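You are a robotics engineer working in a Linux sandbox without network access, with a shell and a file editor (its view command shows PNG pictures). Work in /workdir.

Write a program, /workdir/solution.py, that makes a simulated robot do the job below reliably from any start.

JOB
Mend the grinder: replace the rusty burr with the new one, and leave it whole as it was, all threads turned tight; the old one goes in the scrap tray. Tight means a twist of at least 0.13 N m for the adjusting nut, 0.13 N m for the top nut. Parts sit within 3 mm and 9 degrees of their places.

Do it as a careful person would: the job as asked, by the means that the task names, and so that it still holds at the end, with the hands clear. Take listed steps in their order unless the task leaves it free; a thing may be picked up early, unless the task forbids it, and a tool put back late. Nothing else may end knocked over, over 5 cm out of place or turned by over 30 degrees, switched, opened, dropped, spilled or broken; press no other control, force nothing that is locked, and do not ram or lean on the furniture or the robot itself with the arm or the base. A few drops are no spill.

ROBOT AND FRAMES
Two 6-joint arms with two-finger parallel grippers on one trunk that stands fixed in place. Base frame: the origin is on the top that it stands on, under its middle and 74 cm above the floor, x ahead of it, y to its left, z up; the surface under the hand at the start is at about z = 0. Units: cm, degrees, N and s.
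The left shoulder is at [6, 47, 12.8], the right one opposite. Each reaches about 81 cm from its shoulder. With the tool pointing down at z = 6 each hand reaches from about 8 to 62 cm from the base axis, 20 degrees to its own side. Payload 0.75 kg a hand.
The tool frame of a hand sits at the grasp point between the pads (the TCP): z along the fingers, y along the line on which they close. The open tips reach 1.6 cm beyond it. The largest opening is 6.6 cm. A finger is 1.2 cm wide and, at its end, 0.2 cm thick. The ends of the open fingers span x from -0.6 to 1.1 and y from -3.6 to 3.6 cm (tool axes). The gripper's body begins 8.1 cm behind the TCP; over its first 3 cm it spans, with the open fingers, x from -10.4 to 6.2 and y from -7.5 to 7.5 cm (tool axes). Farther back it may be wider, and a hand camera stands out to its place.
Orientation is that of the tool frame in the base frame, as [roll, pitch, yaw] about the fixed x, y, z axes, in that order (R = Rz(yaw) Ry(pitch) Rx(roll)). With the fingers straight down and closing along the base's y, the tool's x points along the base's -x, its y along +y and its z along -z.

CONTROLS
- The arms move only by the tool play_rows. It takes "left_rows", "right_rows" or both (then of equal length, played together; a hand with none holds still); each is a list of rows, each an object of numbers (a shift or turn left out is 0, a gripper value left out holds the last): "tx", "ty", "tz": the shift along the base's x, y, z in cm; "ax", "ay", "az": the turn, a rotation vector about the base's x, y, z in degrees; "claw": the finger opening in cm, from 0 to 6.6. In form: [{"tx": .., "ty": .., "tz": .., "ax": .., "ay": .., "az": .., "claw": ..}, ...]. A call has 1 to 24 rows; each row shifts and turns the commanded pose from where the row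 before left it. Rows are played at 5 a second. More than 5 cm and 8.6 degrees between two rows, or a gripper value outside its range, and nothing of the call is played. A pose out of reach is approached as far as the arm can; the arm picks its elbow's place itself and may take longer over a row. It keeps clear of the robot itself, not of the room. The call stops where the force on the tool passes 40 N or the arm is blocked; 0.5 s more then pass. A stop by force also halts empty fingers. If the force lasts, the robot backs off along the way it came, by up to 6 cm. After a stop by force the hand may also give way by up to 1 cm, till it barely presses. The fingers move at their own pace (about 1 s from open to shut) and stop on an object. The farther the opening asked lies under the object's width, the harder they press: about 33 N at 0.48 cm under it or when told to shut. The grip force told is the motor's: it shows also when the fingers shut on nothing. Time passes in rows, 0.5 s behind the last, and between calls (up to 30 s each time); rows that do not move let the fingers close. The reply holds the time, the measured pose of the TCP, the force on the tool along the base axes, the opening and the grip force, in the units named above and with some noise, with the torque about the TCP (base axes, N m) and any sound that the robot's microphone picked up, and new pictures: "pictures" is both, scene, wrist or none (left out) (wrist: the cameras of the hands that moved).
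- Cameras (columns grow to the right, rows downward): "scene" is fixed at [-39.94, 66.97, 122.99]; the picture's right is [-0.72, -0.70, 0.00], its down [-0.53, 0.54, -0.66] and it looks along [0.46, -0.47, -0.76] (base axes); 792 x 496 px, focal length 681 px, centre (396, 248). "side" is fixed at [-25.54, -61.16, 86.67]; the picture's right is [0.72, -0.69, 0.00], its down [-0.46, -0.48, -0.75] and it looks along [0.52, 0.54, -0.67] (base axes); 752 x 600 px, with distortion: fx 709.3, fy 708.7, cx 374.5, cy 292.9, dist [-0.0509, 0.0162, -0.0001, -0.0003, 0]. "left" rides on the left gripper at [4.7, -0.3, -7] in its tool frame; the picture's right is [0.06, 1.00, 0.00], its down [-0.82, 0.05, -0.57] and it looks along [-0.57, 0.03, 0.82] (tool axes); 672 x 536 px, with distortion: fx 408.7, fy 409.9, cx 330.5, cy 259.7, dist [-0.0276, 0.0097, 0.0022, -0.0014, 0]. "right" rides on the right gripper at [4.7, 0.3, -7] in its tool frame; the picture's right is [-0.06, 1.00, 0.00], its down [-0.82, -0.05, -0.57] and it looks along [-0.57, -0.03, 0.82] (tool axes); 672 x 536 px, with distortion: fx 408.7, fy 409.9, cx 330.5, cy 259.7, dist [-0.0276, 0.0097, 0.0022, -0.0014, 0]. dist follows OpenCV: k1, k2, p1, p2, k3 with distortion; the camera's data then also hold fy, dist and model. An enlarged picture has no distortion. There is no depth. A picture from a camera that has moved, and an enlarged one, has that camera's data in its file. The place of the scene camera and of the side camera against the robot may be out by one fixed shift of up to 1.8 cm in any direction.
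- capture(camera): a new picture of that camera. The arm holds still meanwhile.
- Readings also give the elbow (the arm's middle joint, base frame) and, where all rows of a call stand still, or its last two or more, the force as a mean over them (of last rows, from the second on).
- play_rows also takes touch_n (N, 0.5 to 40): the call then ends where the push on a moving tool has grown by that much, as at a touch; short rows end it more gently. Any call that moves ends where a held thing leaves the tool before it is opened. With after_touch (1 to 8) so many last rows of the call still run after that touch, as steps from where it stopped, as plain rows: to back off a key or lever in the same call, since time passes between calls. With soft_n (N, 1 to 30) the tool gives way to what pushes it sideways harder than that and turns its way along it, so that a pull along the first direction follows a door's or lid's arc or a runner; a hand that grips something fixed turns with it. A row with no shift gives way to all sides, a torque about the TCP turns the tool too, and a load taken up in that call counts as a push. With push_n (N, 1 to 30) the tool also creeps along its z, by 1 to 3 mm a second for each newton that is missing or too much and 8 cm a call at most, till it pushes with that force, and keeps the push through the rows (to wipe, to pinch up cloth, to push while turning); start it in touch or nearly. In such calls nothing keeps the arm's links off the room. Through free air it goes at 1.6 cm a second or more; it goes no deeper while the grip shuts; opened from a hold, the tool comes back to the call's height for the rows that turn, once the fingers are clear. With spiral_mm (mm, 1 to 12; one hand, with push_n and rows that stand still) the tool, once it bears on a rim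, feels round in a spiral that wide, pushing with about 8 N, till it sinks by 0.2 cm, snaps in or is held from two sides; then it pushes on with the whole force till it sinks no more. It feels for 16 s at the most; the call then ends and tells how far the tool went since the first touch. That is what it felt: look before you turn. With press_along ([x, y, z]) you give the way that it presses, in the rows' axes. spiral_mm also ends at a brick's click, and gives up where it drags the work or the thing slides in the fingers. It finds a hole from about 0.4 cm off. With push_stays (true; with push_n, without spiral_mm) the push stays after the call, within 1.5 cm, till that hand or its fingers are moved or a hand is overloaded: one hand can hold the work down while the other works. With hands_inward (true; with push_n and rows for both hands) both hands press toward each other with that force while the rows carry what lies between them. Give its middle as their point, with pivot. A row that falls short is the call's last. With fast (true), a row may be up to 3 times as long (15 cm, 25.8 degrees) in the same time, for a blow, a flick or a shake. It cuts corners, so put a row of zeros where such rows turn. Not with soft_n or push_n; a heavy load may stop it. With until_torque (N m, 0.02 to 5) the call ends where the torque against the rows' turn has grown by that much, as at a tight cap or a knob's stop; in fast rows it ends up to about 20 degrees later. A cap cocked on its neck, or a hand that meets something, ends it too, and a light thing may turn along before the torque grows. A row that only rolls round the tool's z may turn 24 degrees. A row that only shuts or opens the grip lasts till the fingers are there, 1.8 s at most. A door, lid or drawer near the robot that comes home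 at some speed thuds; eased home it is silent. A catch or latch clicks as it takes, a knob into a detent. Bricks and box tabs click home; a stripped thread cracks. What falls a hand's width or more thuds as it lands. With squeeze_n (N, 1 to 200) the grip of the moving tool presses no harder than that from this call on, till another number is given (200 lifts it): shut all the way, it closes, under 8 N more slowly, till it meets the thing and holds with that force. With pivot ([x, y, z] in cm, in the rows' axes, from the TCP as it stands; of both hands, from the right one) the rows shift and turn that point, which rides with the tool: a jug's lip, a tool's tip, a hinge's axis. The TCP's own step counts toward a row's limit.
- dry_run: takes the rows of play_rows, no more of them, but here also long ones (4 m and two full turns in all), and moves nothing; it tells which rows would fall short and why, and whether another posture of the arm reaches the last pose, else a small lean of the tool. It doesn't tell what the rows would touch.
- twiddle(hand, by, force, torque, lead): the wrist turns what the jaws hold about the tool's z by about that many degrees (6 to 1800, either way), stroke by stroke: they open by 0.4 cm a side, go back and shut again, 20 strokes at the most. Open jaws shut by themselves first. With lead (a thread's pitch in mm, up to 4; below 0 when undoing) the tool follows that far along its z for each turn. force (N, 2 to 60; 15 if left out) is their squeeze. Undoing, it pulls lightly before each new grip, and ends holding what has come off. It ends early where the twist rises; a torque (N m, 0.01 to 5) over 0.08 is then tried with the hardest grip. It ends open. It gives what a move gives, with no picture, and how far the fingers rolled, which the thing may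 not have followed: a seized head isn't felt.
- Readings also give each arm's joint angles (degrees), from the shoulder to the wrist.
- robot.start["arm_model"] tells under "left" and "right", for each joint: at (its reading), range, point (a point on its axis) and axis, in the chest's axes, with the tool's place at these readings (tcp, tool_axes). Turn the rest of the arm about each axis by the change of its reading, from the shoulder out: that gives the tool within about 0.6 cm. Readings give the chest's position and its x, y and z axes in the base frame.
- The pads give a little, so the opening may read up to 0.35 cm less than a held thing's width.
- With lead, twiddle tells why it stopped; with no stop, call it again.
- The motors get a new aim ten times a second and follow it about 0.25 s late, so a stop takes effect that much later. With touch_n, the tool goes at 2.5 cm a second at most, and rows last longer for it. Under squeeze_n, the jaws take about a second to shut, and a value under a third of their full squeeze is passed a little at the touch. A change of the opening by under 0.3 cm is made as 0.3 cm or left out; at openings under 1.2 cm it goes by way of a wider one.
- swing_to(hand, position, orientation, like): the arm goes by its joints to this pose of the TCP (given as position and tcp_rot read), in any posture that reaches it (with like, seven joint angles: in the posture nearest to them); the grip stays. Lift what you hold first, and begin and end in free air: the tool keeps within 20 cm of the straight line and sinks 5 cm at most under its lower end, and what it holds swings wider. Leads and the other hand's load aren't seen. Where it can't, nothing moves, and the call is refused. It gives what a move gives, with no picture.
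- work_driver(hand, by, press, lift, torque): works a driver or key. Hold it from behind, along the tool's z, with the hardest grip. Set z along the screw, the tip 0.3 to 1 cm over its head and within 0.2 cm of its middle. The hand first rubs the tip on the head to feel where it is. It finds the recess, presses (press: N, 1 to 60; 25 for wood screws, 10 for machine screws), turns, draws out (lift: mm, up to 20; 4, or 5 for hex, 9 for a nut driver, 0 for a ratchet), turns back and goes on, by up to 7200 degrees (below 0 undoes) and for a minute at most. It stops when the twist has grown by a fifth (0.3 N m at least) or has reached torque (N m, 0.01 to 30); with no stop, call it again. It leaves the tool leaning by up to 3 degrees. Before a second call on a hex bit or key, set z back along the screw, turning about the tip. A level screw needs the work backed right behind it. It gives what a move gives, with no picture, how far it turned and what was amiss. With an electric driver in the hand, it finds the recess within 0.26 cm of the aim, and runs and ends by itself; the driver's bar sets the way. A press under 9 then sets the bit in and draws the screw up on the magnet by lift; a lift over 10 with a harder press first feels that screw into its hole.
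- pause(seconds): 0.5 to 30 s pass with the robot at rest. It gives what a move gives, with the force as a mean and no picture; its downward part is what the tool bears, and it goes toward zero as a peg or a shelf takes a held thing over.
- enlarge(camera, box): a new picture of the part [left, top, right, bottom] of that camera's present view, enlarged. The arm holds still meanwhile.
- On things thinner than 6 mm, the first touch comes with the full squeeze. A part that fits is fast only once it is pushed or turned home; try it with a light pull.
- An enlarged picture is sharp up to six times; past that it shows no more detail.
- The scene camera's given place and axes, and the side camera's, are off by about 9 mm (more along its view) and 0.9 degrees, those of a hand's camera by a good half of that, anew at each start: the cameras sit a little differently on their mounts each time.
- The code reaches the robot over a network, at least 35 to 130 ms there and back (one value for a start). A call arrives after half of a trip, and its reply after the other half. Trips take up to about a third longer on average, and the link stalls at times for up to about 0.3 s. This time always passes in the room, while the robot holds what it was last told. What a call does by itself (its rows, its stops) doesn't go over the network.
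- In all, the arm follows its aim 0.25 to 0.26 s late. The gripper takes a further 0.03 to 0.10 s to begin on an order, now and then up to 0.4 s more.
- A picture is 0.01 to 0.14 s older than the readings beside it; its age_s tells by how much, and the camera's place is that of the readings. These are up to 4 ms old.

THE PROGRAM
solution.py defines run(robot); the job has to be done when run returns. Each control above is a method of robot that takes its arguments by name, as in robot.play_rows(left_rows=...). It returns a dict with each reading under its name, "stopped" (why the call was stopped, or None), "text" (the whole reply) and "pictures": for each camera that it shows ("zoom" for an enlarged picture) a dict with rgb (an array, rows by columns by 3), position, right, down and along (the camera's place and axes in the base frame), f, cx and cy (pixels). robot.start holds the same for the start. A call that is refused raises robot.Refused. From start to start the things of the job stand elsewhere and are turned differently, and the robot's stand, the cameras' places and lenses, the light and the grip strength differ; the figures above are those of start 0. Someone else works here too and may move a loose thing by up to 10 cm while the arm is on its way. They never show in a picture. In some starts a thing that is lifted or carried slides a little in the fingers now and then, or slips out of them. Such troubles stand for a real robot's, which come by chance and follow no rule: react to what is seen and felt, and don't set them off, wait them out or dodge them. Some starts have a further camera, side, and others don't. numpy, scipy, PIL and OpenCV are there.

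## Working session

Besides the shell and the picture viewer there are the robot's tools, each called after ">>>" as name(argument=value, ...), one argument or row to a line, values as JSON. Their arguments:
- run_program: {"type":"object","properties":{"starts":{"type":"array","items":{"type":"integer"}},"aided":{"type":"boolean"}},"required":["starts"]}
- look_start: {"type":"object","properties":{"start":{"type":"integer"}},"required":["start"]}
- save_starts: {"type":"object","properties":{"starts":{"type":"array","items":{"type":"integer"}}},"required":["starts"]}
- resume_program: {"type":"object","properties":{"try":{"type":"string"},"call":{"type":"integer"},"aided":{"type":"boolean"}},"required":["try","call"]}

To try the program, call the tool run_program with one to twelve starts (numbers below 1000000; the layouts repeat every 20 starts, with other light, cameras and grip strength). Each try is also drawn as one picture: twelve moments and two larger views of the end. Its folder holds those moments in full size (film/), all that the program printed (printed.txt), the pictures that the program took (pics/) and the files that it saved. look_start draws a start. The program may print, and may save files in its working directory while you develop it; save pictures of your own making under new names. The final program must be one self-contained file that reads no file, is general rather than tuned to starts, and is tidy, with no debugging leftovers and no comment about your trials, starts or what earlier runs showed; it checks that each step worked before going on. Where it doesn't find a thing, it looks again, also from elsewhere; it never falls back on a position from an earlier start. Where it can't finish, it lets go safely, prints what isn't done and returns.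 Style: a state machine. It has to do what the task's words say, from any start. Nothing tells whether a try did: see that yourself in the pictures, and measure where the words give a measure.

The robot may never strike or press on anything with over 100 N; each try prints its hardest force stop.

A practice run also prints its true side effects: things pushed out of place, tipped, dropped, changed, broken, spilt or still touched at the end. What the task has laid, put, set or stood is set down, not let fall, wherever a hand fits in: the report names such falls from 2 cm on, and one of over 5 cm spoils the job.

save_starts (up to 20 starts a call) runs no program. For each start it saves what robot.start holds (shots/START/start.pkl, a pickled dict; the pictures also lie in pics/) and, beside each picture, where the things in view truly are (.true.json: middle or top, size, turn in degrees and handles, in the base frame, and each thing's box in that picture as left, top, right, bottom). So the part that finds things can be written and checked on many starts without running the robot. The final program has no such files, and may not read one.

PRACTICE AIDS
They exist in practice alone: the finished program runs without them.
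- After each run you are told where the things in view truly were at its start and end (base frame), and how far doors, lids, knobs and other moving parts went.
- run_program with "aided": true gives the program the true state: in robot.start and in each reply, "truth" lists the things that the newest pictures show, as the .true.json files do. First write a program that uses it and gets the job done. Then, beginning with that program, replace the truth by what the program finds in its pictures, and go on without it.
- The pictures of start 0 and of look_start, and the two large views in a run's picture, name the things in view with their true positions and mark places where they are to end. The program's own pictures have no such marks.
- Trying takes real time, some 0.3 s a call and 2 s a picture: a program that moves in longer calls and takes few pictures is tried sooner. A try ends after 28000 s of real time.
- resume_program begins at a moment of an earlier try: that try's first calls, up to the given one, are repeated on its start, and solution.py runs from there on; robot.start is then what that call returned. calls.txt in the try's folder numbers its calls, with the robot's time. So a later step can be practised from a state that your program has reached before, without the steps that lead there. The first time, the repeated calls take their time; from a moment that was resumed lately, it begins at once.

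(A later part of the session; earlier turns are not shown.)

View /workdir/runs/030_start512/film.png

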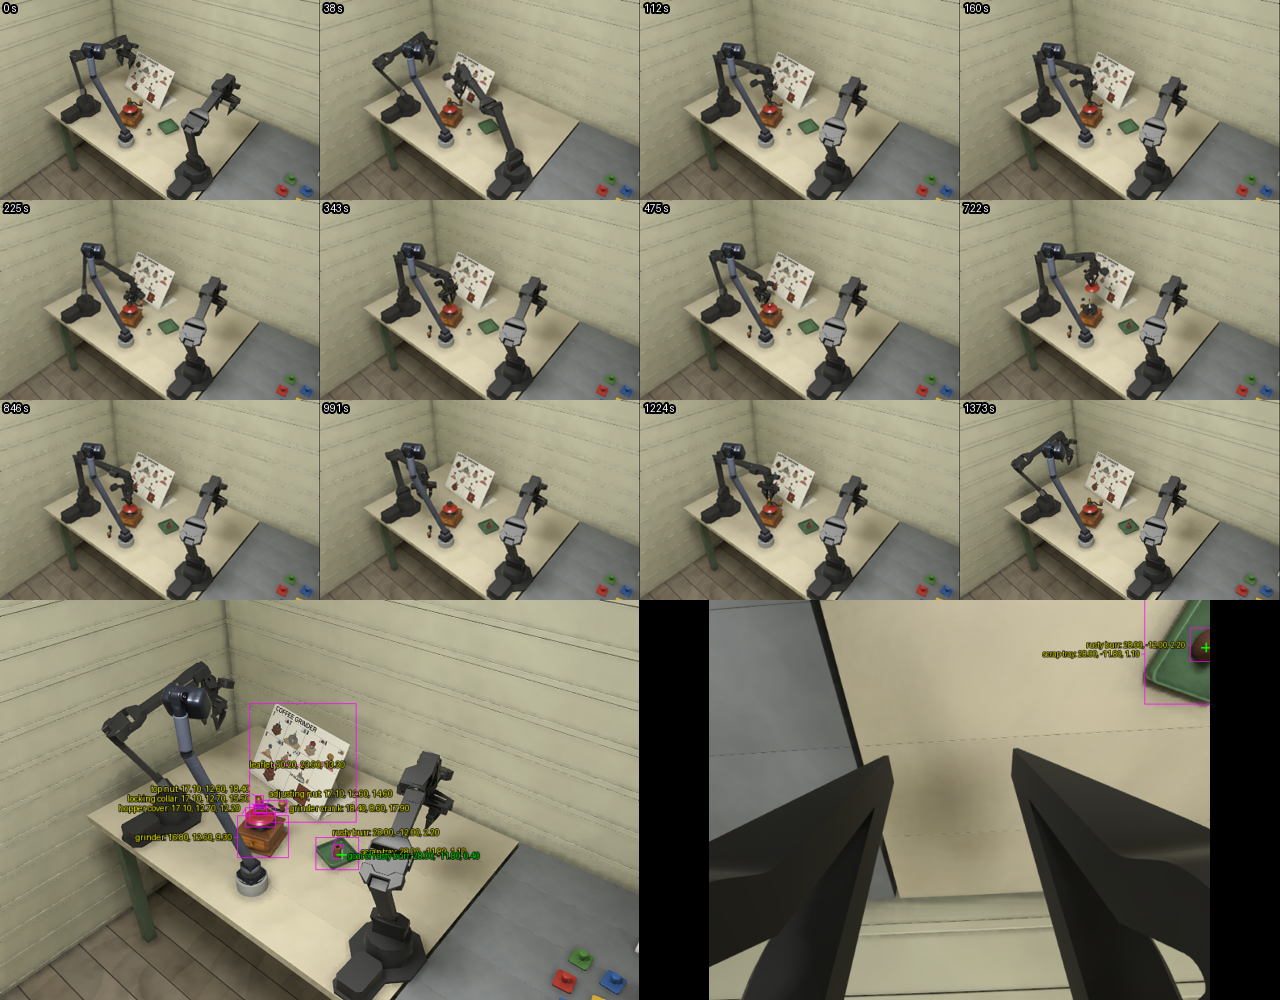

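```bash
cd /workdir && cmp solution.py dev/sol_030.py && echo same && wc -l src/*.py solution.py && cat dev/build.sh && ls runs | tail -30
```

```text
same
    99 src/a_geom.py
   150 src/b_model.py
   281 src/c_vision.py
   318 src/d_arm.py
    63 src/e_calib.py
   355 src/f_scene.py
   145 src/g_plan.py
   515 src/h_job.py
  1926 solution.py
  3852 total
#!/bin/bash
# build.sh [dev files to append]
cd /workdir
python - "$@" <<'P'
import glob,sys
parts=[open(f).read().strip('\n') for f in sorted(glob.glob('src/*.py'))]+[open(f'dev/{n}.py').read() for n in sys.argv[1:]]
open('solution.py','w').write('\n\n\n'.join(parts).rstrip('\n')+'\n')
P
python -m py_compile solution.py
028_start301
028_start307
028_start308
028_start310
028_start313
028_start314
029_start300
029_start400
029_start402
029_start406
029_start407
029_start408
029_start409
029_start411
029_start413
029_start415
029_start417
029_start419
030_start500
030_start501
030_start503
030_start504
030_start505
030_start508
030_start510
030_start512
030_start513
030_start514
030_start516
030_start518
```

```bash
cd /workdir && cat src/h_job.py
```

```text
# ---------------------------------------------------------------- the job

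STROKE = 160.0          # how far the hand rolls to either side when it turns a nut
TIGHT = 0.195           # N m with which a nut is done up: well over what is asked, and under what the pads bear
ASKEW = 3.0             # how far the crank may stand turned on its shaft
DRAG = 3.5              # how far the top nut takes the crank and the collar along as it comes tight
OVER_GRINDER = 20.6     # fingertips at this height are clear of the whole grinder
OVER_TABLE = 5.5        # and at this height of all that lies on the table
MOST_STEPS, MOST_TROUBLES = 300, 20
SEARCH_ROUND = [(10, 22), (10, -22), (36, 28), (32, 0), (36, -28)]

# Where a part is tried, one after the other, against the place at which the shaft is seen: x, y and yaw.
TRIES = [(0, 0, 0), *[(*(0.07 * heading(a)), 0) for a in (0, 180, 60, 240, 120, 300)], (0, 0, 4), (0, 0, -4),
         *[(*(0.14 * heading(a)), 0) for a in (30, 210, 90, 270, 150, 330)]]


class Job:
    """A state machine: every state does one step, checks it and returns the next state."""

    def __init__(self, robot):
        self.robot = robot
        self.arms = [Arm(robot, side) for side in ('left', 'right')]
        self.scene = Scene(self.arms)
        self.nuts = {name: 'tight' for name, part in PARTS.items() if part.pitch}   # or 'running', or 'free'
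        self.parked = set()
        self.crank_checks = 3
        self.troubles = 0

    def run(self):
        state = self.survey
        for _ in range(MOST_STEPS):
            try:
                state = state()
            except Exception as trouble:    # whatever it is, the hand has to be got free
                print(f'Trouble: {trouble}.')
                self.troubles += 1
                state = self.recover
            if state is None:
                return
            if self.troubles > MOST_TROUBLES:
                break
        self.give_up()

    @property
    def due(self):
        """The part that is to be brought to its place next, once the rusty burr is out."""
        if 'rusty burr' in self.scene.stack:
            return None
        return ['burr', *UPPER_PARTS, None][len(self.scene.stack)] if self.scene.scrapped else 'rusty burr'

    @property
    def holder(self):
        return next(arm for arm in self.arms if arm.hold is not None)

    # ---- states: finding out and deciding

    def survey(self):
        """Finds the grinder, the tray, the new burr and the bare table, and learns the arms' errors."""
        scene = self.scene = Scene(self.arms)
        x, y, turn = ((13, 24, 0), (20, 21, 25), (11, 30, 12))[self.troubles % 3]
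        shots = []
        for arm in self.arms:
            self.arm, side = arm, np.sign(arm.shoulder[1])
            for yaw in (-130, -60, 10):
                arm.travel(pointing_down((x, y * side, 30), (yaw + turn) * side))
                shots.append(scene.shoot(arm))
            scene.fit_mount(arm, shots[-3:])
        fixed = [View(picture) for name, picture in self.robot.start['pictures'].items() if name in ('scene', 'side')]
        scene.guess_grinder([(shot.view, shot.camera) for shot in shots] + [(view, view.read) for view in fixed])
        worker, close = self.nearest(scene.grinder), []
        for arm in sorted(self.arms, key=lambda arm: arm is worker):
            self.use(arm)
            for _ in self.look_round(scene.grinder, TRAVEL):
                close.append(scene.calibrate(arm, first=not close))
        if not close:
            raise Trouble('no hand can get a look at the grinder')
        scene.find_crank(close)
        scene.chart(close + shots)
        for name in ('tray', 'burr'):
            any(scene.spot(name, shot, BETWEEN, THINGS[name].sure) for shot in close + shots)
        return self.choose

    def choose(self):
        scene, top = self.scene, self.scene.top
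        if scene.missing:
            return self.search
        if scene.held:
            return self.carry
        if 'rusty burr' in scene.stack or top and scene.stack[top] > PARTS[top].seat + PARTS[top].thread + 0.3:
            return self.lift_off if self.nuts.get(top, 'free') == 'free' else self.unscrew
        if self.nuts.get(top, 'tight') != 'tight':
            return self.screw_on
        if self.due:
            return self.pick_up
        return self.check_crank if self.crank_checks else self.inspect

    def carry(self):
        """Decides whether the held part goes to its place or on the table."""
        name, arm = self.scene.held, self.use(self.holder)
        if name != self.due:
            return self.park
        limit = np.inf if name in self.parked or arm is self.finisher(name) else DETOUR
        if Planner(self.scene, name).goal(arm, arm.hold)[0] >= limit:
            return self.park
        return self.scrap if name == 'rusty burr' else self.fit_on

    def search(self):
        """Looks for a missing thing, first where it was last and then all over the table."""
        scene = self.scene
        name = max(scene.missing)
        last = scene.lying[name][:2, 3]
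        places = [place for place in SEARCH_ROUND if scene.room_at(place)[0] > 0]
        for place in [last, *sorted(places, key=lambda place: norm(place - last))]:
            arm = self.use(self.nearest(upright(*place)))
            for _ in self.look_round(upright(*place), TRAVEL + 5, first=self.troubles):
                if scene.seek(arm, name):
                    return self.choose
        self.troubles += MOST_TROUBLES // 2
        raise Trouble(f'the {name} is nowhere to be seen')

    def inspect(self):
        """Makes sure that the rusty burr is still in the tray."""
        scene = self.scene
        arm = self.use(self.nearest(scene.lying['tray']))
        next(self.look_round(scene.lying['tray'], TRAVEL), None)
        for name in ('tray', 'rusty burr'):
            scene.locate(arm, name)
        return self.finish if scene.scrapped else self.choose

    # ---- states: at the grinder

    def unscrew(self):
        """Undoes the nut on top, till two strokes have begun at the very end of its thread."""
        name, part = self.scene.top, PARTS[self.scene.top]
        arm, rise, last_strokes = self.reach_round_nut(), part.pitch * STROKE / 180, 0
        self.nuts[name] = 'running'
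        for _ in range(int(part.thread / rise) + 4):
            self.regrip(-STROKE)
            left = part.seat + part.thread - self.scene.stack[name]
            arm.spin(2 * STROKE, sink=-np.clip(left, 0, rise))
            last_strokes += left < 0.12
            if last_strokes == 2:
                break
        self.open(name)
        arm.spin(-arm.roll)
        self.nuts[name] = 'free'
        return self.choose

    def lift_off(self):
        """Draws the top part off the shaft, watching that the grinder stays on the table."""
        scene, name = self.scene, self.scene.top
        arm = self.use(self.nearest(scene.grinder))
        self.reach_round(Planner(scene, name).lift_off(arm))
        self.close(name)
        start, way = arm.pose, CLEAR + 0.5 - scene.stack[name]
        scene.take(arm, name, scene.on_shaft(scene.stack[name]))
        for rise in np.linspace(0.8, way, int(way / 3) + 2):
            if not arm.creep(raised(start, rise), 0.5, 15) or scene.rise(arm, rise) > 0.4:
                arm.creep(start, 0.4, 5)
                self.leave_on_shaft('running')
                raise Trouble(f'the {name} does not come off')
        scene.measure_hold(arm)
        return self.choose

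    def fit_on(self):
        """Slides the held part down the shaft, trying a little to the side where it catches."""
        scene, arm, name = self.scene, self.arm, self.scene.held
        rest = PARTS[name].seat + PARTS[name].thread
        yaw = Planner(scene, name).goal(arm, arm.hold)[1]

        def tool(z, x=0, y=0, turn=0):
            return scene.on_shaft(z, yaw) @ upright(x, y, 0, turn) @ inv(arm.hold)

        arm.travel(scene.open_view(arm, tool(CLEAR + 2), grinder_shape(scene.stack), scene.grinder))
        scene.sight(arm, afresh=True)
        scene.measure_hold(arm)
        arm.travel(tool(CLEAR + 0.5))
        arm.settle(tool(CLEAR), 0.15)
        height, lowest, tries = CLEAR, CLEAR, TRIES
        while tries:
            offset, *tries = tries
            scene.sight(arm)
            scene.measure_hold(arm, closely=True)
            if height == CLEAR:
                arm.settle(tool(CLEAR, *offset), 0.05, 0.2)
            arm.creep(tool(rest - 0.6, *offset), 0.3, 5)
            height = (arm.pose @ arm.hold)[2, 3]
            if height < rest + 0.35:
                if name == 'collar':
                    arm.spin(DRAG - offset[2])
                self.leave_on_shaft('free')
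                self.gauge()
                return self.choose
            if height < lowest - 1:
                lowest, tries = height, TRIES
            height = min(height + 2, CLEAR)
            arm.creep(tool(height, *offset), 0.6)
        raise Trouble(f'the {name} does not go down the shaft')

    def screw_on(self):
        """Runs the nut on top down in whole strokes, and the last of the way in short steps till it is tight."""
        name, part = self.scene.top, PARTS[self.scene.top]
        arm, idle = self.reach_round_nut(), []
        for _ in range(5):
            arm.spin_on(-8)
            idle.append(arm.twist)
        for stroke in range(int(part.thread / part.pitch) + 8):
            self.regrip(STROKE)
            self.nuts[name], gap = 'running', self.scene.stack[name] - part.seat
            if stroke == 3 and gap > part.thread - part.pitch:
                break
            if gap > 1.3 * part.pitch + 0.1:
                arm.spin(-2 * STROKE, sink=0.3, until_torque=0.3)
            elif self.tighten(np.median(idle)):
                self.open(name)
                self.gauge()
                if self.scene.stack[name] > part.seat + 0.2:
                    break
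                self.nuts[name] = 'tight'
                return self.choose
        print(f'The {name} does not run down its thread, and is put on anew.')
        self.troubles += 1
        self.open(name)
        return self.refit_nut

    def refit_nut(self):
        self.unscrew()
        return self.lift_off

    def check_crank(self):
        """Looks whether the top nut has dragged the crank round by its play on the shaft."""
        self.crank_checks -= 1
        self.face_knob()
        if abs(self.scene.crank_turn(self.arm)) > ASKEW:
            return self.slacken
        self.crank_checks = 0
        return self.choose

    def slacken(self):
        """Backs the top nut off till the crank can be moved."""
        arm = self.reach_round_nut()
        self.nuts['top nut'] = 'running'
        self.close('top nut')
        arm.spin(60)
        self.open('top nut')
        return self.straighten

    def straighten(self):
        """Narrows the fingers round the knob's right place, less what the top nut will drag it again."""
        scene, crank, hold = self.scene, PARTS['crank'], self.face_knob()
        arm = self.arm
        scene.sight(arm)
        tool = scene.on_shaft(crank.seat, DRAG) @ inv(hold)
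        arm.travel(raised(tool, 2.5))
        if not arm.creep(raised(tool, 0.3), 0.8, 8):
            raise Trouble('the fingers do not get round the knob')
        arm.settle(tool, 0.08)
        for opening in (4, 3.3, crank.width + 0.1, 6):
            arm.grip(opening)
        return self.choose

    # ---- states: on the table

    def park(self):
        """Puts the held part down on bare table, within reach of the arm that is to carry it on.

        A part that has been picked up from its side is put down so nearly upright that it settles on its foot."""
        scene, arm, name = self.scene, self.arm, self.scene.held
        poses = Planner(scene, name).parkings(arm, self.finisher(name) if name == self.due else None)
        pose = next((pose for pose in poses[:15] if arm.allows(pose @ inv(arm.hold))), None)
        if pose is None:
            raise Trouble(f'there is no room for the {name}')
        self.set_down(pose)
        self.parked.add(name)
        return self.choose

    def scrap(self):
        """Stands the rusty burr in the middle of the tray."""
        scene, arm = self.scene, self.arm
        yaw = Planner(scene, scene.held).goal(arm, arm.hold)[1]
        above = upright(*scene.lying['tray'][:2, 3], CLEAR + 2, yaw) @ inv(arm.hold)
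        arm.travel(scene.open_view(arm, above, TRAY, scene.lying['tray']))
        if scene.locate(arm, 'tray'):
            self.set_down(upright(*scene.lying['tray'][:2, 3], TRAY_FLOOR, yaw))
        return self.choose

    def pick_up(self):
        """Takes the part that is due from the table."""
        scene, name, part = self.scene, self.due, PARTS[self.due]
        planner = Planner(scene, name)
        options = planner.pick_ups(self.arms, np.inf) * (name in self.parked) or planner.pick_ups(self.arms, DETOUR)

        def tool(tips=part.tips):
            return raised(scene.pose_of(name), tips - part.tips) @ inv(hold)

        for arm, hold in options[:60]:
            if self.use(arm).allows(tool()):
                break
        else:
            scene.missing.add(name)
            raise Trouble(f'no hand can get at the {name}')
        arm.grip(part.width + SPARE_OPENING)
        arm.travel(tool(OVER_TABLE))
        if not scene.locate(arm, name):
            return self.pick_up
        arm.settle(tool(max(part.height, 2) + 0.8), 0.15, 0.3)
        if not arm.creep(tool(part.tips + 0.4), 0.6, 6):
            raise Trouble(f'the fingers do not get round the {name}')
        if not scene.locate(arm, name):
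            raise Trouble(f'the {name} has moved')
        arm.settle(tool(), 0.08, 0.08)
        self.close(name)
        scene.take(arm, name, scene.pose_of(name))
        arm.glide(raised(arm.pose, 3), 1)
        scene.measure_hold(arm)
        return self.choose

    # ---- states: after trouble, and at the end

    def recover(self):
        """Gets the hand free and finds out what it still holds."""
        scene, arm = self.scene, self.arm
        arm.anchor()
        scene.mishaps.append(arm.pose)
        if scene.held and not arm.grips(PARTS[scene.held].width):
            scene.lose(*scene.let_go(arm))
        if not scene.held:
            arm.grip(max(arm.opening + SPARE_OPENING, 4.2))
        if arm.pose[2, 3] < TRAVEL - 2:
            arm.creep(raised(arm.pose, TRAVEL - 2 - arm.pose[2, 3]), 1)
        return self.survey if scene.room is None else self.take_stock

    def take_stock(self):
        """Finds the grinder again and what is on top of its shaft."""
        scene = self.scene
        arm = self.use(min(self.arms, key=lambda arm: (arm.hold is not None, arm is not self.nearest(scene.grinder))))
        for name in scene.missing - {'tray'}:
            if norm((scene.lying[name] - scene.grinder)[:2, 3]) < 3:
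                scene.put_on(name, PARTS[name].seat + PARTS[name].thread)
        for _ in self.look_round(scene.grinder, TRAVEL, first=self.troubles):
            scene.sight(arm, unsure=scene.top, afresh=True)
            if not scene.top or scene.gauge(arm):
                return self.choose
        if scene.top:
            scene.lose(scene.top, scene.grinder)
        return self.choose

    def finish(self):
        for arm in self.arms:
            self.retire(arm)
        print('The grinder is whole with its new burr, both nuts are tight, and the rusty burr is in the tray.')

    def give_up(self):
        """Sets down what is held, takes the hands away and tells what is left to do."""
        scene = self.scene
        for _ in range(3):
            with suppress(Exception):
                self.recover()
                if scene.held:
                    self.use(self.holder)
                    self.park()
                break
        for arm in self.arms:
            with suppress(Exception):
                self.retire(arm)
        undone = [f'the {name} is not on the grinder' for name in ['burr', *UPPER_PARTS] if name not in scene.stack]
        undone += [f'the {name} is not tight' for name, state in self.nuts.items() if state != 'tight']
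        undone += ['the rusty burr is not seen in the tray'] * (not scene.scrapped)
        print('Not done: ' + '; '.join(undone or ['the last look over the work']) + '.')

    # ---- moves that the states share

    def nearest(self, pose):
        return min(self.arms, key=lambda arm: norm(pose[:2, 3] - arm.shoulder[:2]))

    def finisher(self, name):
        """The arm that is nearest to where the part is to end."""
        return self.nearest(self.scene.lying['tray'] if name == 'rusty burr' else self.scene.grinder)

    def retire(self, arm):
        self.arm = arm
        rest = pointing_down((25, 42 * np.sign(arm.shoulder[1]), TRAVEL + 6), 0)
        if norm((arm.pose - rest)[:3, 3]) > 4:
            arm.travel(rest)

    def use(self, arm):
        """Takes the other arm out of this one's way."""
        self.retire(next(other for other in self.arms if other is not arm))
        self.arm = arm
        return arm

    def look_round(self, pose, height, first=0):
        """Takes the hand to one vantage point after another from which its camera shows that place."""
        arm, place = self.arm, pose[:2, 3]
        outward, beyond = arm.outward(place), max(0, norm(place - arm.shoulder[:2]) - 55)
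        for roll, back, over in np.roll([(0, 8, 3), (-70, 5, 0), (70, 5, 0)], -first, 0):
            yaw = outward + roll / (1 + beyond / 5)
            vantage = pointing_down((*(place - back * heading(yaw) - beyond * heading(outward)), height + over), yaw)
            if arm.allows(vantage):
                arm.travel(vantage)
                yield vantage

    def face_knob(self):
        """Takes a hand over the fitted crank, and gives a hold with a finger on either side of its knob."""
        scene = self.scene
        for arm, hold in Planner(scene, 'crank').knob_holds(self.nearest(scene.grinder)):
            tool = scene.on_shaft(PARTS['crank'].seat) @ inv(hold)
            yaw = facing(tool)
            vantage = pointing_down(apply(scene.grinder, (4, 0, TRAVEL)) - (*(5 * heading(yaw)), 0), yaw)
            if self.use(arm).allows(vantage) and arm.allows(tool):
                arm.grip(6)
                arm.travel(vantage)
                return hold
        raise Trouble('no hand can get at the knob')

    def gauge(self):
        """Measures the height of the top part, which has to be on the shaft."""
        if not self.scene.gauge(self.arm):
            raise Trouble(f'the {self.scene.top} is not to be seen on the shaft')

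    def reach_round(self, hold):
        """Brings the open fingers round the top part, so that they would hold it like that."""
        scene, arm, name = self.scene, self.arm, self.scene.top

        def tool(tips=0.0):
            return scene.on_shaft(max(scene.stack[name], tips - PARTS[name].tips)) @ inv(hold)

        arm.grip(PARTS[name].width + SPARE_OPENING)
        if np.any(arm.miss(tool()) > (0.5, 0.5, 60)):
            arm.travel(tool(OVER_GRINDER + 0.6))
            scene.sight(arm, unsure=None if name == 'cover' else name, afresh=True)
            arm.travel(tool(OVER_GRINDER))
            arm.settle(tool(OVER_GRINDER), 0.15, 0.3)
            if not arm.creep(raised(tool(), 0.3), 0.8, 8):
                raise Trouble(f'the fingers do not get round the {name}')
        else:
            arm.spin(wrap(facing(tool()) - facing(arm.pose)))
        self.gauge()
        arm.settle(tool(), 0.07, 0.1)

    def on_axis(self, yaw):
        """The tool pose for turning the nut on top."""
        scene = self.scene
        return pointing_down(scene.on_shaft(scene.stack[scene.top] + PARTS[scene.top].tips + TIPS)[:3, 3], yaw)

    def reach_round_nut(self):
        scene = self.scene
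        arm = self.use(self.nearest(scene.grinder))
        self.reach_round(inv(self.on_axis(arm.outward(scene.grinder[:2, 3]))) @ scene.on_shaft(scene.stack[scene.top]))
        return arm

    def regrip(self, roll):
        """Lets go of the nut, rolls the wrist to that side and grips the nut again, right on the wrist's axis."""
        arm, name = self.arm, self.scene.top
        self.open(name)
        arm.spin(roll - arm.roll)
        self.gauge()
        arm.settle(self.on_axis(facing(arm.pose)), 0.07)
        self.close(name)

    def tighten(self, idle):
        """One stroke in short steps. True once the twist, less that of the empty hand, shows the nut to be tight."""
        arm, twists = self.arm, [0.1]
        arm.spin(0, sink=0.3 + PARTS[self.scene.top].pitch)
        while arm.roll > -STROKE:
            arm.spin_on(-3 if max(twists[-3:]) > 0.08 else -8)
            twists.append((arm.steady_twist() if arm.twist - idle > 0.12 else arm.twist) - idle)
            if twists[-1] > TIGHT or min(twists[-5:]) > TIGHT - 0.035:
                return True
            if twists[-1] < max(twists) - 0.05 > 0.1:
                break
        return False

    def close(self, name):
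        self.arm.grip(0)
        if not self.arm.grips(PARTS[name].width):
            raise Trouble(f'the fingers have not closed on the {name}')

    def open(self, name):
        if self.arm.opening < PARTS[name].width + 0.5:
            self.arm.relax()
            self.arm.grip(PARTS[name].width + SPARE_OPENING)

    def leave_on_shaft(self, thread):
        """Lets go of the held part on the shaft; a nut is then in that state."""
        name, pose = self.scene.let_go(self.arm)
        self.scene.put_on(name, pose[2, 3])
        if name in self.nuts:
            self.nuts[name] = thread
        self.open(name)

    def set_down(self, pose):
        """Lowers the held part till it is felt to stand, lets go, and sees where it is."""
        scene, arm, name = self.scene, self.arm, self.scene.held
        arm.travel(raised(pose, OVER_TABLE - 1) @ inv(arm.hold))
        scene.measure_hold(arm)
        arm.settle(raised(pose, 1.8) @ inv(arm.hold), 0.25, 0.3)
        arm.creep(raised(pose, -1.2) @ inv(arm.hold), 0.3, 5)
        if (arm.pose @ arm.hold - pose)[2, 3] > 0.65:
            scene.bar(pose[:2, 3])
            raise Trouble(f'something is in the way of the {name}')
        scene.lying[name] = levelled(scene.let_go(arm)[1])
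        self.open(name)
        arm.creep(raised(arm.pose, max(PARTS[name].height - PARTS[name].tips + 1, 2.5)), 1.2)
        if pose[2, 2] > 0.999:
            scene.locate(arm, name)
        else:
            scene.lose(name, pose)
            scene.mishaps.append(arm.pose)      # should it fall back, it is tipped up elsewhere next
            self.troubles += 1


def run(robot):
    Job(robot).run()
```

```bash
cd /workdir && cat src/d_arm.py
```

```text
# ---------------------------------------------------------------- an arm

JOINTS = [0, 1, 3, 4, 5, 6]
BAND = np.array([0.2, 0.6, 0.3, 0.3, 0.25, 0.25])       # how far a joint trails its aim before it moves
LEAVE = np.array([0.03, 0.05, 0.05, 0.5, 0.4, 0.4])     # joint errors not worth chasing
PADS = np.array([0.25, 0, 1.1])                         # where the fingertips bear on a part, in the tool's frame
TIPS = 1.6                                              # how far the fingertips reach beyond the TCP
TRAVEL = 26.0                                           # height of the TCP on its way from place to place
FOREARM_BALLS = 7


class Trouble(Exception):
    """A step did not go as it should."""


def pointing_down(at, yaw, lean=0.0):
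    """Tool pose with the camera looking toward the yaw; a lean swings the fingertips that way."""
    return upright(*at, yaw) @ frame(turn=(0, 180 - lean, 0))


def facing(tool):
    return bearing(-tool[:2, 0])


def crosswise(hold):
    """Whether a part that is held like that lies across the fingers."""
    return hold[2, 2] > -0.8


def row_of(step):
    return dict(zip(('tx', 'ty', 'tz', 'ax', 'ay', 'az'), step.tolist()))


class Arm:
    """Moves one arm in true coordinates, allowing for its joints' offsets and friction."""

    def __init__(self, robot, side):
        self.robot, self.side = robot, side
        model, chest = robot.start['arm_model'][side], np.array(robot.start['chest position'], float)
        chest = np.round(chest, 1)
        axes = np.array(model['axis'], float)[JOINTS]
        self.axes = axes / norm(axes, axis=1)[:, None]
        self.points = np.array(model['point'], float)[JOINTS] + chest
        self.zero = np.array(model['at'], float)[JOINTS]
        self.limits = np.array(model['range'], float)[JOINTS]
        self.shoulder = self.points[1]
        u, _, v = np.linalg.svd(np.array(model['tool_axes'], float).T)
        self.tip = np.eye(4)
        self.tip[:3, :3], self.tip[:3, 3] = u @ v, model['tcp'] + chest
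        self.upper, self.fore, self.length = norm(np.diff([*self.points[[1, 2, 4]], self.tip[:3, 3]], axis=0), axis=1)
        self.handed = np.sign(self.axes[5, 2])
        self.offsets, self.sag = np.zeros(6), np.zeros(6)
        self.hold = None
        self.note(robot.start)
        self.aim = self.solve(pointing_down(self.read[:3, 3], 0), self.q)
        self.lens = View(robot.start['pictures'][side])
        self.mount = inv(self.read) @ self.lens.read

    def forward(self, q, slopes=False):
        T, lines = np.eye(4), []
        for axis, point, angle in zip(self.axes, self.points, q - self.zero):
            lines.append((apply(T, point), T[:3, :3] @ axis))
            T = T @ frame(point, axis * angle) @ frame(-point)
        T = T @ self.tip
        if slopes:
            return T, np.array([np.r_[np.radians(np.cross(a, T[:3, 3] - p)), a] for p, a in lines]).T
        return T

    def solve(self, T, q, free=slice(0, 6), rounds=30):
        """Joint angles for the tool pose; with three joints free, for its working point alone."""
        q = np.array(q, float)
        point = self.point if free.stop == 3 else np.zeros(3)
        for _ in range(rounds):
            now, slopes = self.forward(q, True)
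            miss = np.r_[apply(T, point) - apply(now, point), turn_of(T @ inv(now))][free]
            if norm(miss) < 1e-3:
                break
            slopes = slopes[free, free]
            step = slopes.T @ np.linalg.solve(slopes @ slopes.T + 1e-5 * np.eye(len(miss)), miss)
            q[free] += step * min(1, 20 / np.abs(step).max())
        return q

    def note(self, reply):
        """Takes over the readings of a reply."""
        side = self.side
        self.read = frame(reply[side + '_position'])
        self.read[:3, :3] = Rotation.from_euler('xyz', reply[side + '_tcp_rot'], degrees=True).as_matrix()
        self.q = self.solve(self.read, np.array(reply[side + '_joint angles'])[JOINTS], rounds=2)
        self.force = np.array(reply[side + '_wrist_force'])
        self.twist = -np.dot(reply[side + '_moment'], self.read[:3, 2])
        self.opening = reply[side + '_opening']
        self.reply = reply
        return reply

    @property
    def pose(self):
        return self.forward(self.q + self.offsets)

    @property
    def camera(self):
        return self.pose @ self.mount

    @property
    def point(self):
        """The point of the tool that has to be in the right place: the foot of what it holds, else its pads."""
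        return PADS if self.hold is None else self.hold[:3, 3]

    @property
    def roll(self):
        """How far the wrist is rolled anticlockwise from the middle of its range."""
        return self.handed * self.q[5]

    def outward(self, at):
        return bearing(np.asarray(at)[:2] - self.shoulder[:2])

    def attitude(self, tool):
        """The tool's lean (a rotation vector) and roll, reckoned from the arm's own plane."""
        own = upright(0, 0, 0, -self.outward(tool[:3, 3])) @ tool
        axis = np.cross((0, 0, -1), own[:3, 2])
        lean = axis * tilt_of(own) / max(norm(axis), 1e-9)
        return np.r_[lean[:2], facing(frame(turn=-lean) @ own)]

    def posed(self, at, attitude):
        lean = frame(turn=(*attitude[:2], 0))
        return upright(*at, self.outward(at)) @ lean @ pointing_down((0, 0, 0), attitude[2])

    def wrist(self, tool):
        return apply(tool, (0, 0, -self.length))

    def elbow(self, tool):
        span = self.wrist(tool) - self.shoulder
        rise = np.arcsin(span[2] / norm(span)) + np.arccos(min(norm(span) / (self.upper + self.fore), 1))
        return self.shoulder + self.upper * np.r_[np.cos(rise) * heading(bearing(span)), np.sin(rise)]

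    def cramped(self, tool):
        """Whether the wrist would be bent nearly to its limit."""
        forearm = self.wrist(tool) - self.elbow(tool)
        return np.degrees(np.arccos(forearm @ tool[:3, 2] / norm(forearm))) > self.limits[4, 1] - 7

    def spare(self, tool):
        """How much farther the arm could stretch from this pose."""
        return self.upper + self.fore - norm(self.wrist(tool) - self.shoulder)

    def reaches(self, tool):
        near = norm((self.wrist(tool) - self.shoulder)[:2]) < 15 or self.cramped(tool)
        return tool[2, 2] < -0.6 and self.spare(tool) > 1.2 and abs(self.attitude(tool)[2]) < 162 and not near

    def eased(self, tool):
        """The pose, leaning outward as far as it takes to reach it."""
        attitude = self.attitude(tool)
        while (self.spare(tool) < 1.0 or self.cramped(tool)) and attitude[1] > -70:
            attitude[1] -= 0.5
            tool = self.posed(tool[:3, 3], attitude)
        return tool

    def balls(self, tool, opening):
        """The hand and then the forearm as balls: x, y, z and radius."""
        half = opening / 2
        hand = np.array([(0.3, half + 0.3, 1, 0.7), (0.2, half + 1, -1.5, 1.5), (-0.5, half + 2, -4.5, 2.5),
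                         (0, 4.5, -10.5, 3.2), (3.8, 1.5, -9, 2.6), (-7.5, 2, -10.8, 3), (0, 1, -15, 5)])
        hand = np.r_[hand, hand * (1, -1, 1, 1)]
        forearm = np.linspace((*self.wrist(tool), 3.8), (*self.elbow(tool), 3.8), FOREARM_BALLS)
        return np.r_[np.c_[apply(tool, hand[:, :3]), hand[:, 3]], forearm]

    @property
    def slack(self):
        """Where in its friction band each joint is aimed."""
        return np.clip(self.aim - self.q - self.sag, -BAND, BAND)

    def rows(self, postures):
        """The rows that take the command from the present aim through these postures."""
        aim, rows = self.aim, []
        for posture in postures:
            before, after = self.forward(aim), self.forward(posture + self.sag)
            turn = 23.9 if np.allclose(aim[:5], (posture + self.sag)[:5]) else 8.4
            step = np.r_[after[:3, 3] - before[:3, 3], turn_of(after @ inv(before))]
            parts = int(max(norm(step[:3]) / 4.5, norm(step[3:]) / turn)) + 1
            rows += [row_of(step / parts)] * parts
            aim = posture + self.sag
        return rows

    def play(self, postures, free=True, **options):
        """Aims the joints at these angles in turn, over and above their sag, which moves in free air reveal."""
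        start, rows = self.q, self.rows(postures)
        self.aim = postures[-1] + self.sag
        for first in range(0, len(rows), 24):
            reply = self.note(self.robot.play_rows(**{self.side + '_rows': rows[first:first + 24]}, **options))
            if reply['stopped'] or 'out of reach' in reply['text']:
                raise Trouble(f'the {self.side} arm did not get through ({reply["stopped"] or "out of reach"})')
        if free:
            moved = self.q - start
            slack = np.where(np.abs(moved) > 2 * BAND, 0.5 * (self.slack + BAND * np.sign(moved)), self.slack)
            self.sag = np.clip(self.aim - self.q - slack, -2, 2)
            self.aim = self.q + slack + self.sag

    def anchor(self):
        """Gives the arm its present pose as an outright command, so that its aim is known exactly."""
        self.sag = np.zeros(6)
        self.aim = self.q
        angles = Rotation.from_matrix(self.read[:3, :3]).as_euler('xyz', degrees=True)
        with suppress(self.robot.Refused):
            self.note(self.robot.swing_to(hand=self.side, position=self.read[:3, 3].tolist(),
                                          orientation=angles.tolist(), like=self.reply[self.side + '_joint angles']))

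    def path(self, start, target, pace, turn):
        """Poses along a straight line; the wrist rolls the way that its limits allow."""
        start, end = (np.r_[T[:3, 3], self.attitude(T)] for T in (start, self.eased(target)))
        change = end - start
        count = int(max(norm(change[:3]) / pace, norm(change[3:5]) * 1.4 / turn, abs(change[5]) / turn)) + 1
        return [self.eased(self.posed(point[:3], point[3:])) for point in np.linspace(start, end, count + 1)[1:]]

    def route(self, target):
        """Up to the travelling height, across, and down to the target."""
        here = self.pose
        if norm((here - target)[:2, 3]) < 1 and abs(wrap(facing(here) - facing(target))) < 15:
            return [target]
        height = max(TRAVEL, here[2, 3], target[2, 3])
        return [raised(T, height - T[2, 3]) for T in (here, target) if T[2, 3] < height - 1] + [target]

    def allows(self, target):
        """Whether the robot would let the hand travel to the target."""
        poses = [self.pose]
        for corner in self.route(target):
            poses += self.path(poses[-1], corner, 25, 60)
        steps = [np.r_[(b - a)[:3, 3], turn_of(b @ inv(a))] for a, b in zip(poses, poses[1:])]
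        return 'fall short' not in self.robot.dry_run(**{self.side + '_rows': [row_of(s) for s in steps]})['text']

    def glide(self, target, pace=3.0):
        """A straight move of that many cm a row."""
        q, slack, postures = self.q + self.offsets, self.slack, []
        for pose in self.path(self.pose, target, pace, 7):
            following = self.solve(pose, q)
            slack = np.clip(slack + 5 * (following - q), -BAND, BAND)
            q = following
            postures.append(q - self.offsets + slack)
        self.play(postures)

    def travel(self, target):
        for corner in self.route(target):
            self.glide(corner)

    def nudge(self, target, free=True):
        """A short move in which each joint is first taken across its friction band."""
        now, target = self.q + self.offsets, self.eased(target)
        goal = self.solve(target, now)
        goal[3:] = np.where(np.abs(goal - now) < LEAVE, now, goal)[3:]
        step = self.solve(target, goal, slice(0, 3)) - now
        moving = np.abs(step) > np.minimum(LEAVE, 0.05)
        self.play([self.q + np.where(moving, BAND * np.sign(step), 0.5 * self.slack) + moving * step], free)

    def way_to(self, target):
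        return apply(self.eased(target), self.point) - apply(self.pose, self.point)

    def miss(self, target):
        """How far the tool is from the target: sideways, in height, and turned."""
        way = self.way_to(target)
        return np.array([norm(way[:2]), abs(way[2]), norm(turn_of(inv(self.pose) @ self.eased(target)))])

    def settle(self, target, sideways, height=0.15):
        """Nudges the tool to the target, asking a little less with every try."""
        for attempt in range(14):
            if np.all(self.miss(target) < np.array([sideways, height, 0.9]) * (1 + max(0, attempt - 5) / 6)):
                return
            self.nudge(target)
        if np.any(self.miss(target) > (0.3 + sideways, 0.3 + height, 3)):
            raise Trouble(f'the {self.side} hand does not come to its place')

    def creep(self, target, step, firm=np.inf):
        """Up or down in short steps, steering against drift. False where the push on the tool grows that firm."""
        rise = self.way_to(target)[2]
        pushes, steer = [0.0], np.zeros(2)
        for left in np.linspace(rise, 0, int(abs(rise) / step) + 2)[1:]:
            self.nudge(shifted(target, (*steer, -left)), free=False)
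            steer = np.clip(steer + 0.5 * self.way_to(raised(target, -left))[:2], -0.35, 0.35)
            push = -np.sign(rise) * self.force[2]
            if push > max(np.median(pushes), 0) + firm:
                return False
            pushes.append(push)
        return True

    def relax(self):
        """Stops pushing on whatever the tool touches."""
        self.play([self.q], free=False)

    def spin(self, by, sink=0.0, **options):
        """Turns the hand anticlockwise about its axis while the other joints rest, or sink by so many cm."""
        q = self.solve(raised(self.pose, -sink), self.q + self.offsets) - self.offsets
        roll = np.eye(6)[5] * self.handed * (by + BAND[5] * np.sign(by))
        self.play([q + roll * t for t in np.linspace(0, 1, int(abs(by) / 23) + 2)], free=False, **options)

    def spin_on(self, by):
        """Turns the hand a little farther and leaves the aim of the other joints as it is."""
        self.play([self.aim - self.sag + np.eye(6)[5] * self.handed * by], free=False)

    def steady_twist(self):
        """The mean of several readings of the twist."""
        twists = [self.twist]
        for _ in range(3):
            self.note(self.robot.pause(seconds=0.5))
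            twists.append(self.twist)
        return np.mean(twists)

    def grip(self, opening):
        self.note(self.robot.play_rows(**{self.side + '_rows': [{'claw': float(min(opening, 6.6))}]}))

    def grips(self, width):
        return abs(self.opening + 0.1 - width) < 0.3 and self.reply[self.side + '_grip_force'] > 8

    def look(self, box=None):
        if box is None:
            return View(self.robot.capture(camera=self.side)['pictures'][self.side])
        return View(self.robot.enlarge(camera=self.side, box=box)['pictures']['zoom'])

    def hand(self):
        """The fingers as a body in the hand's camera."""
        return fingers(self.opening), inv(self.mount)
```

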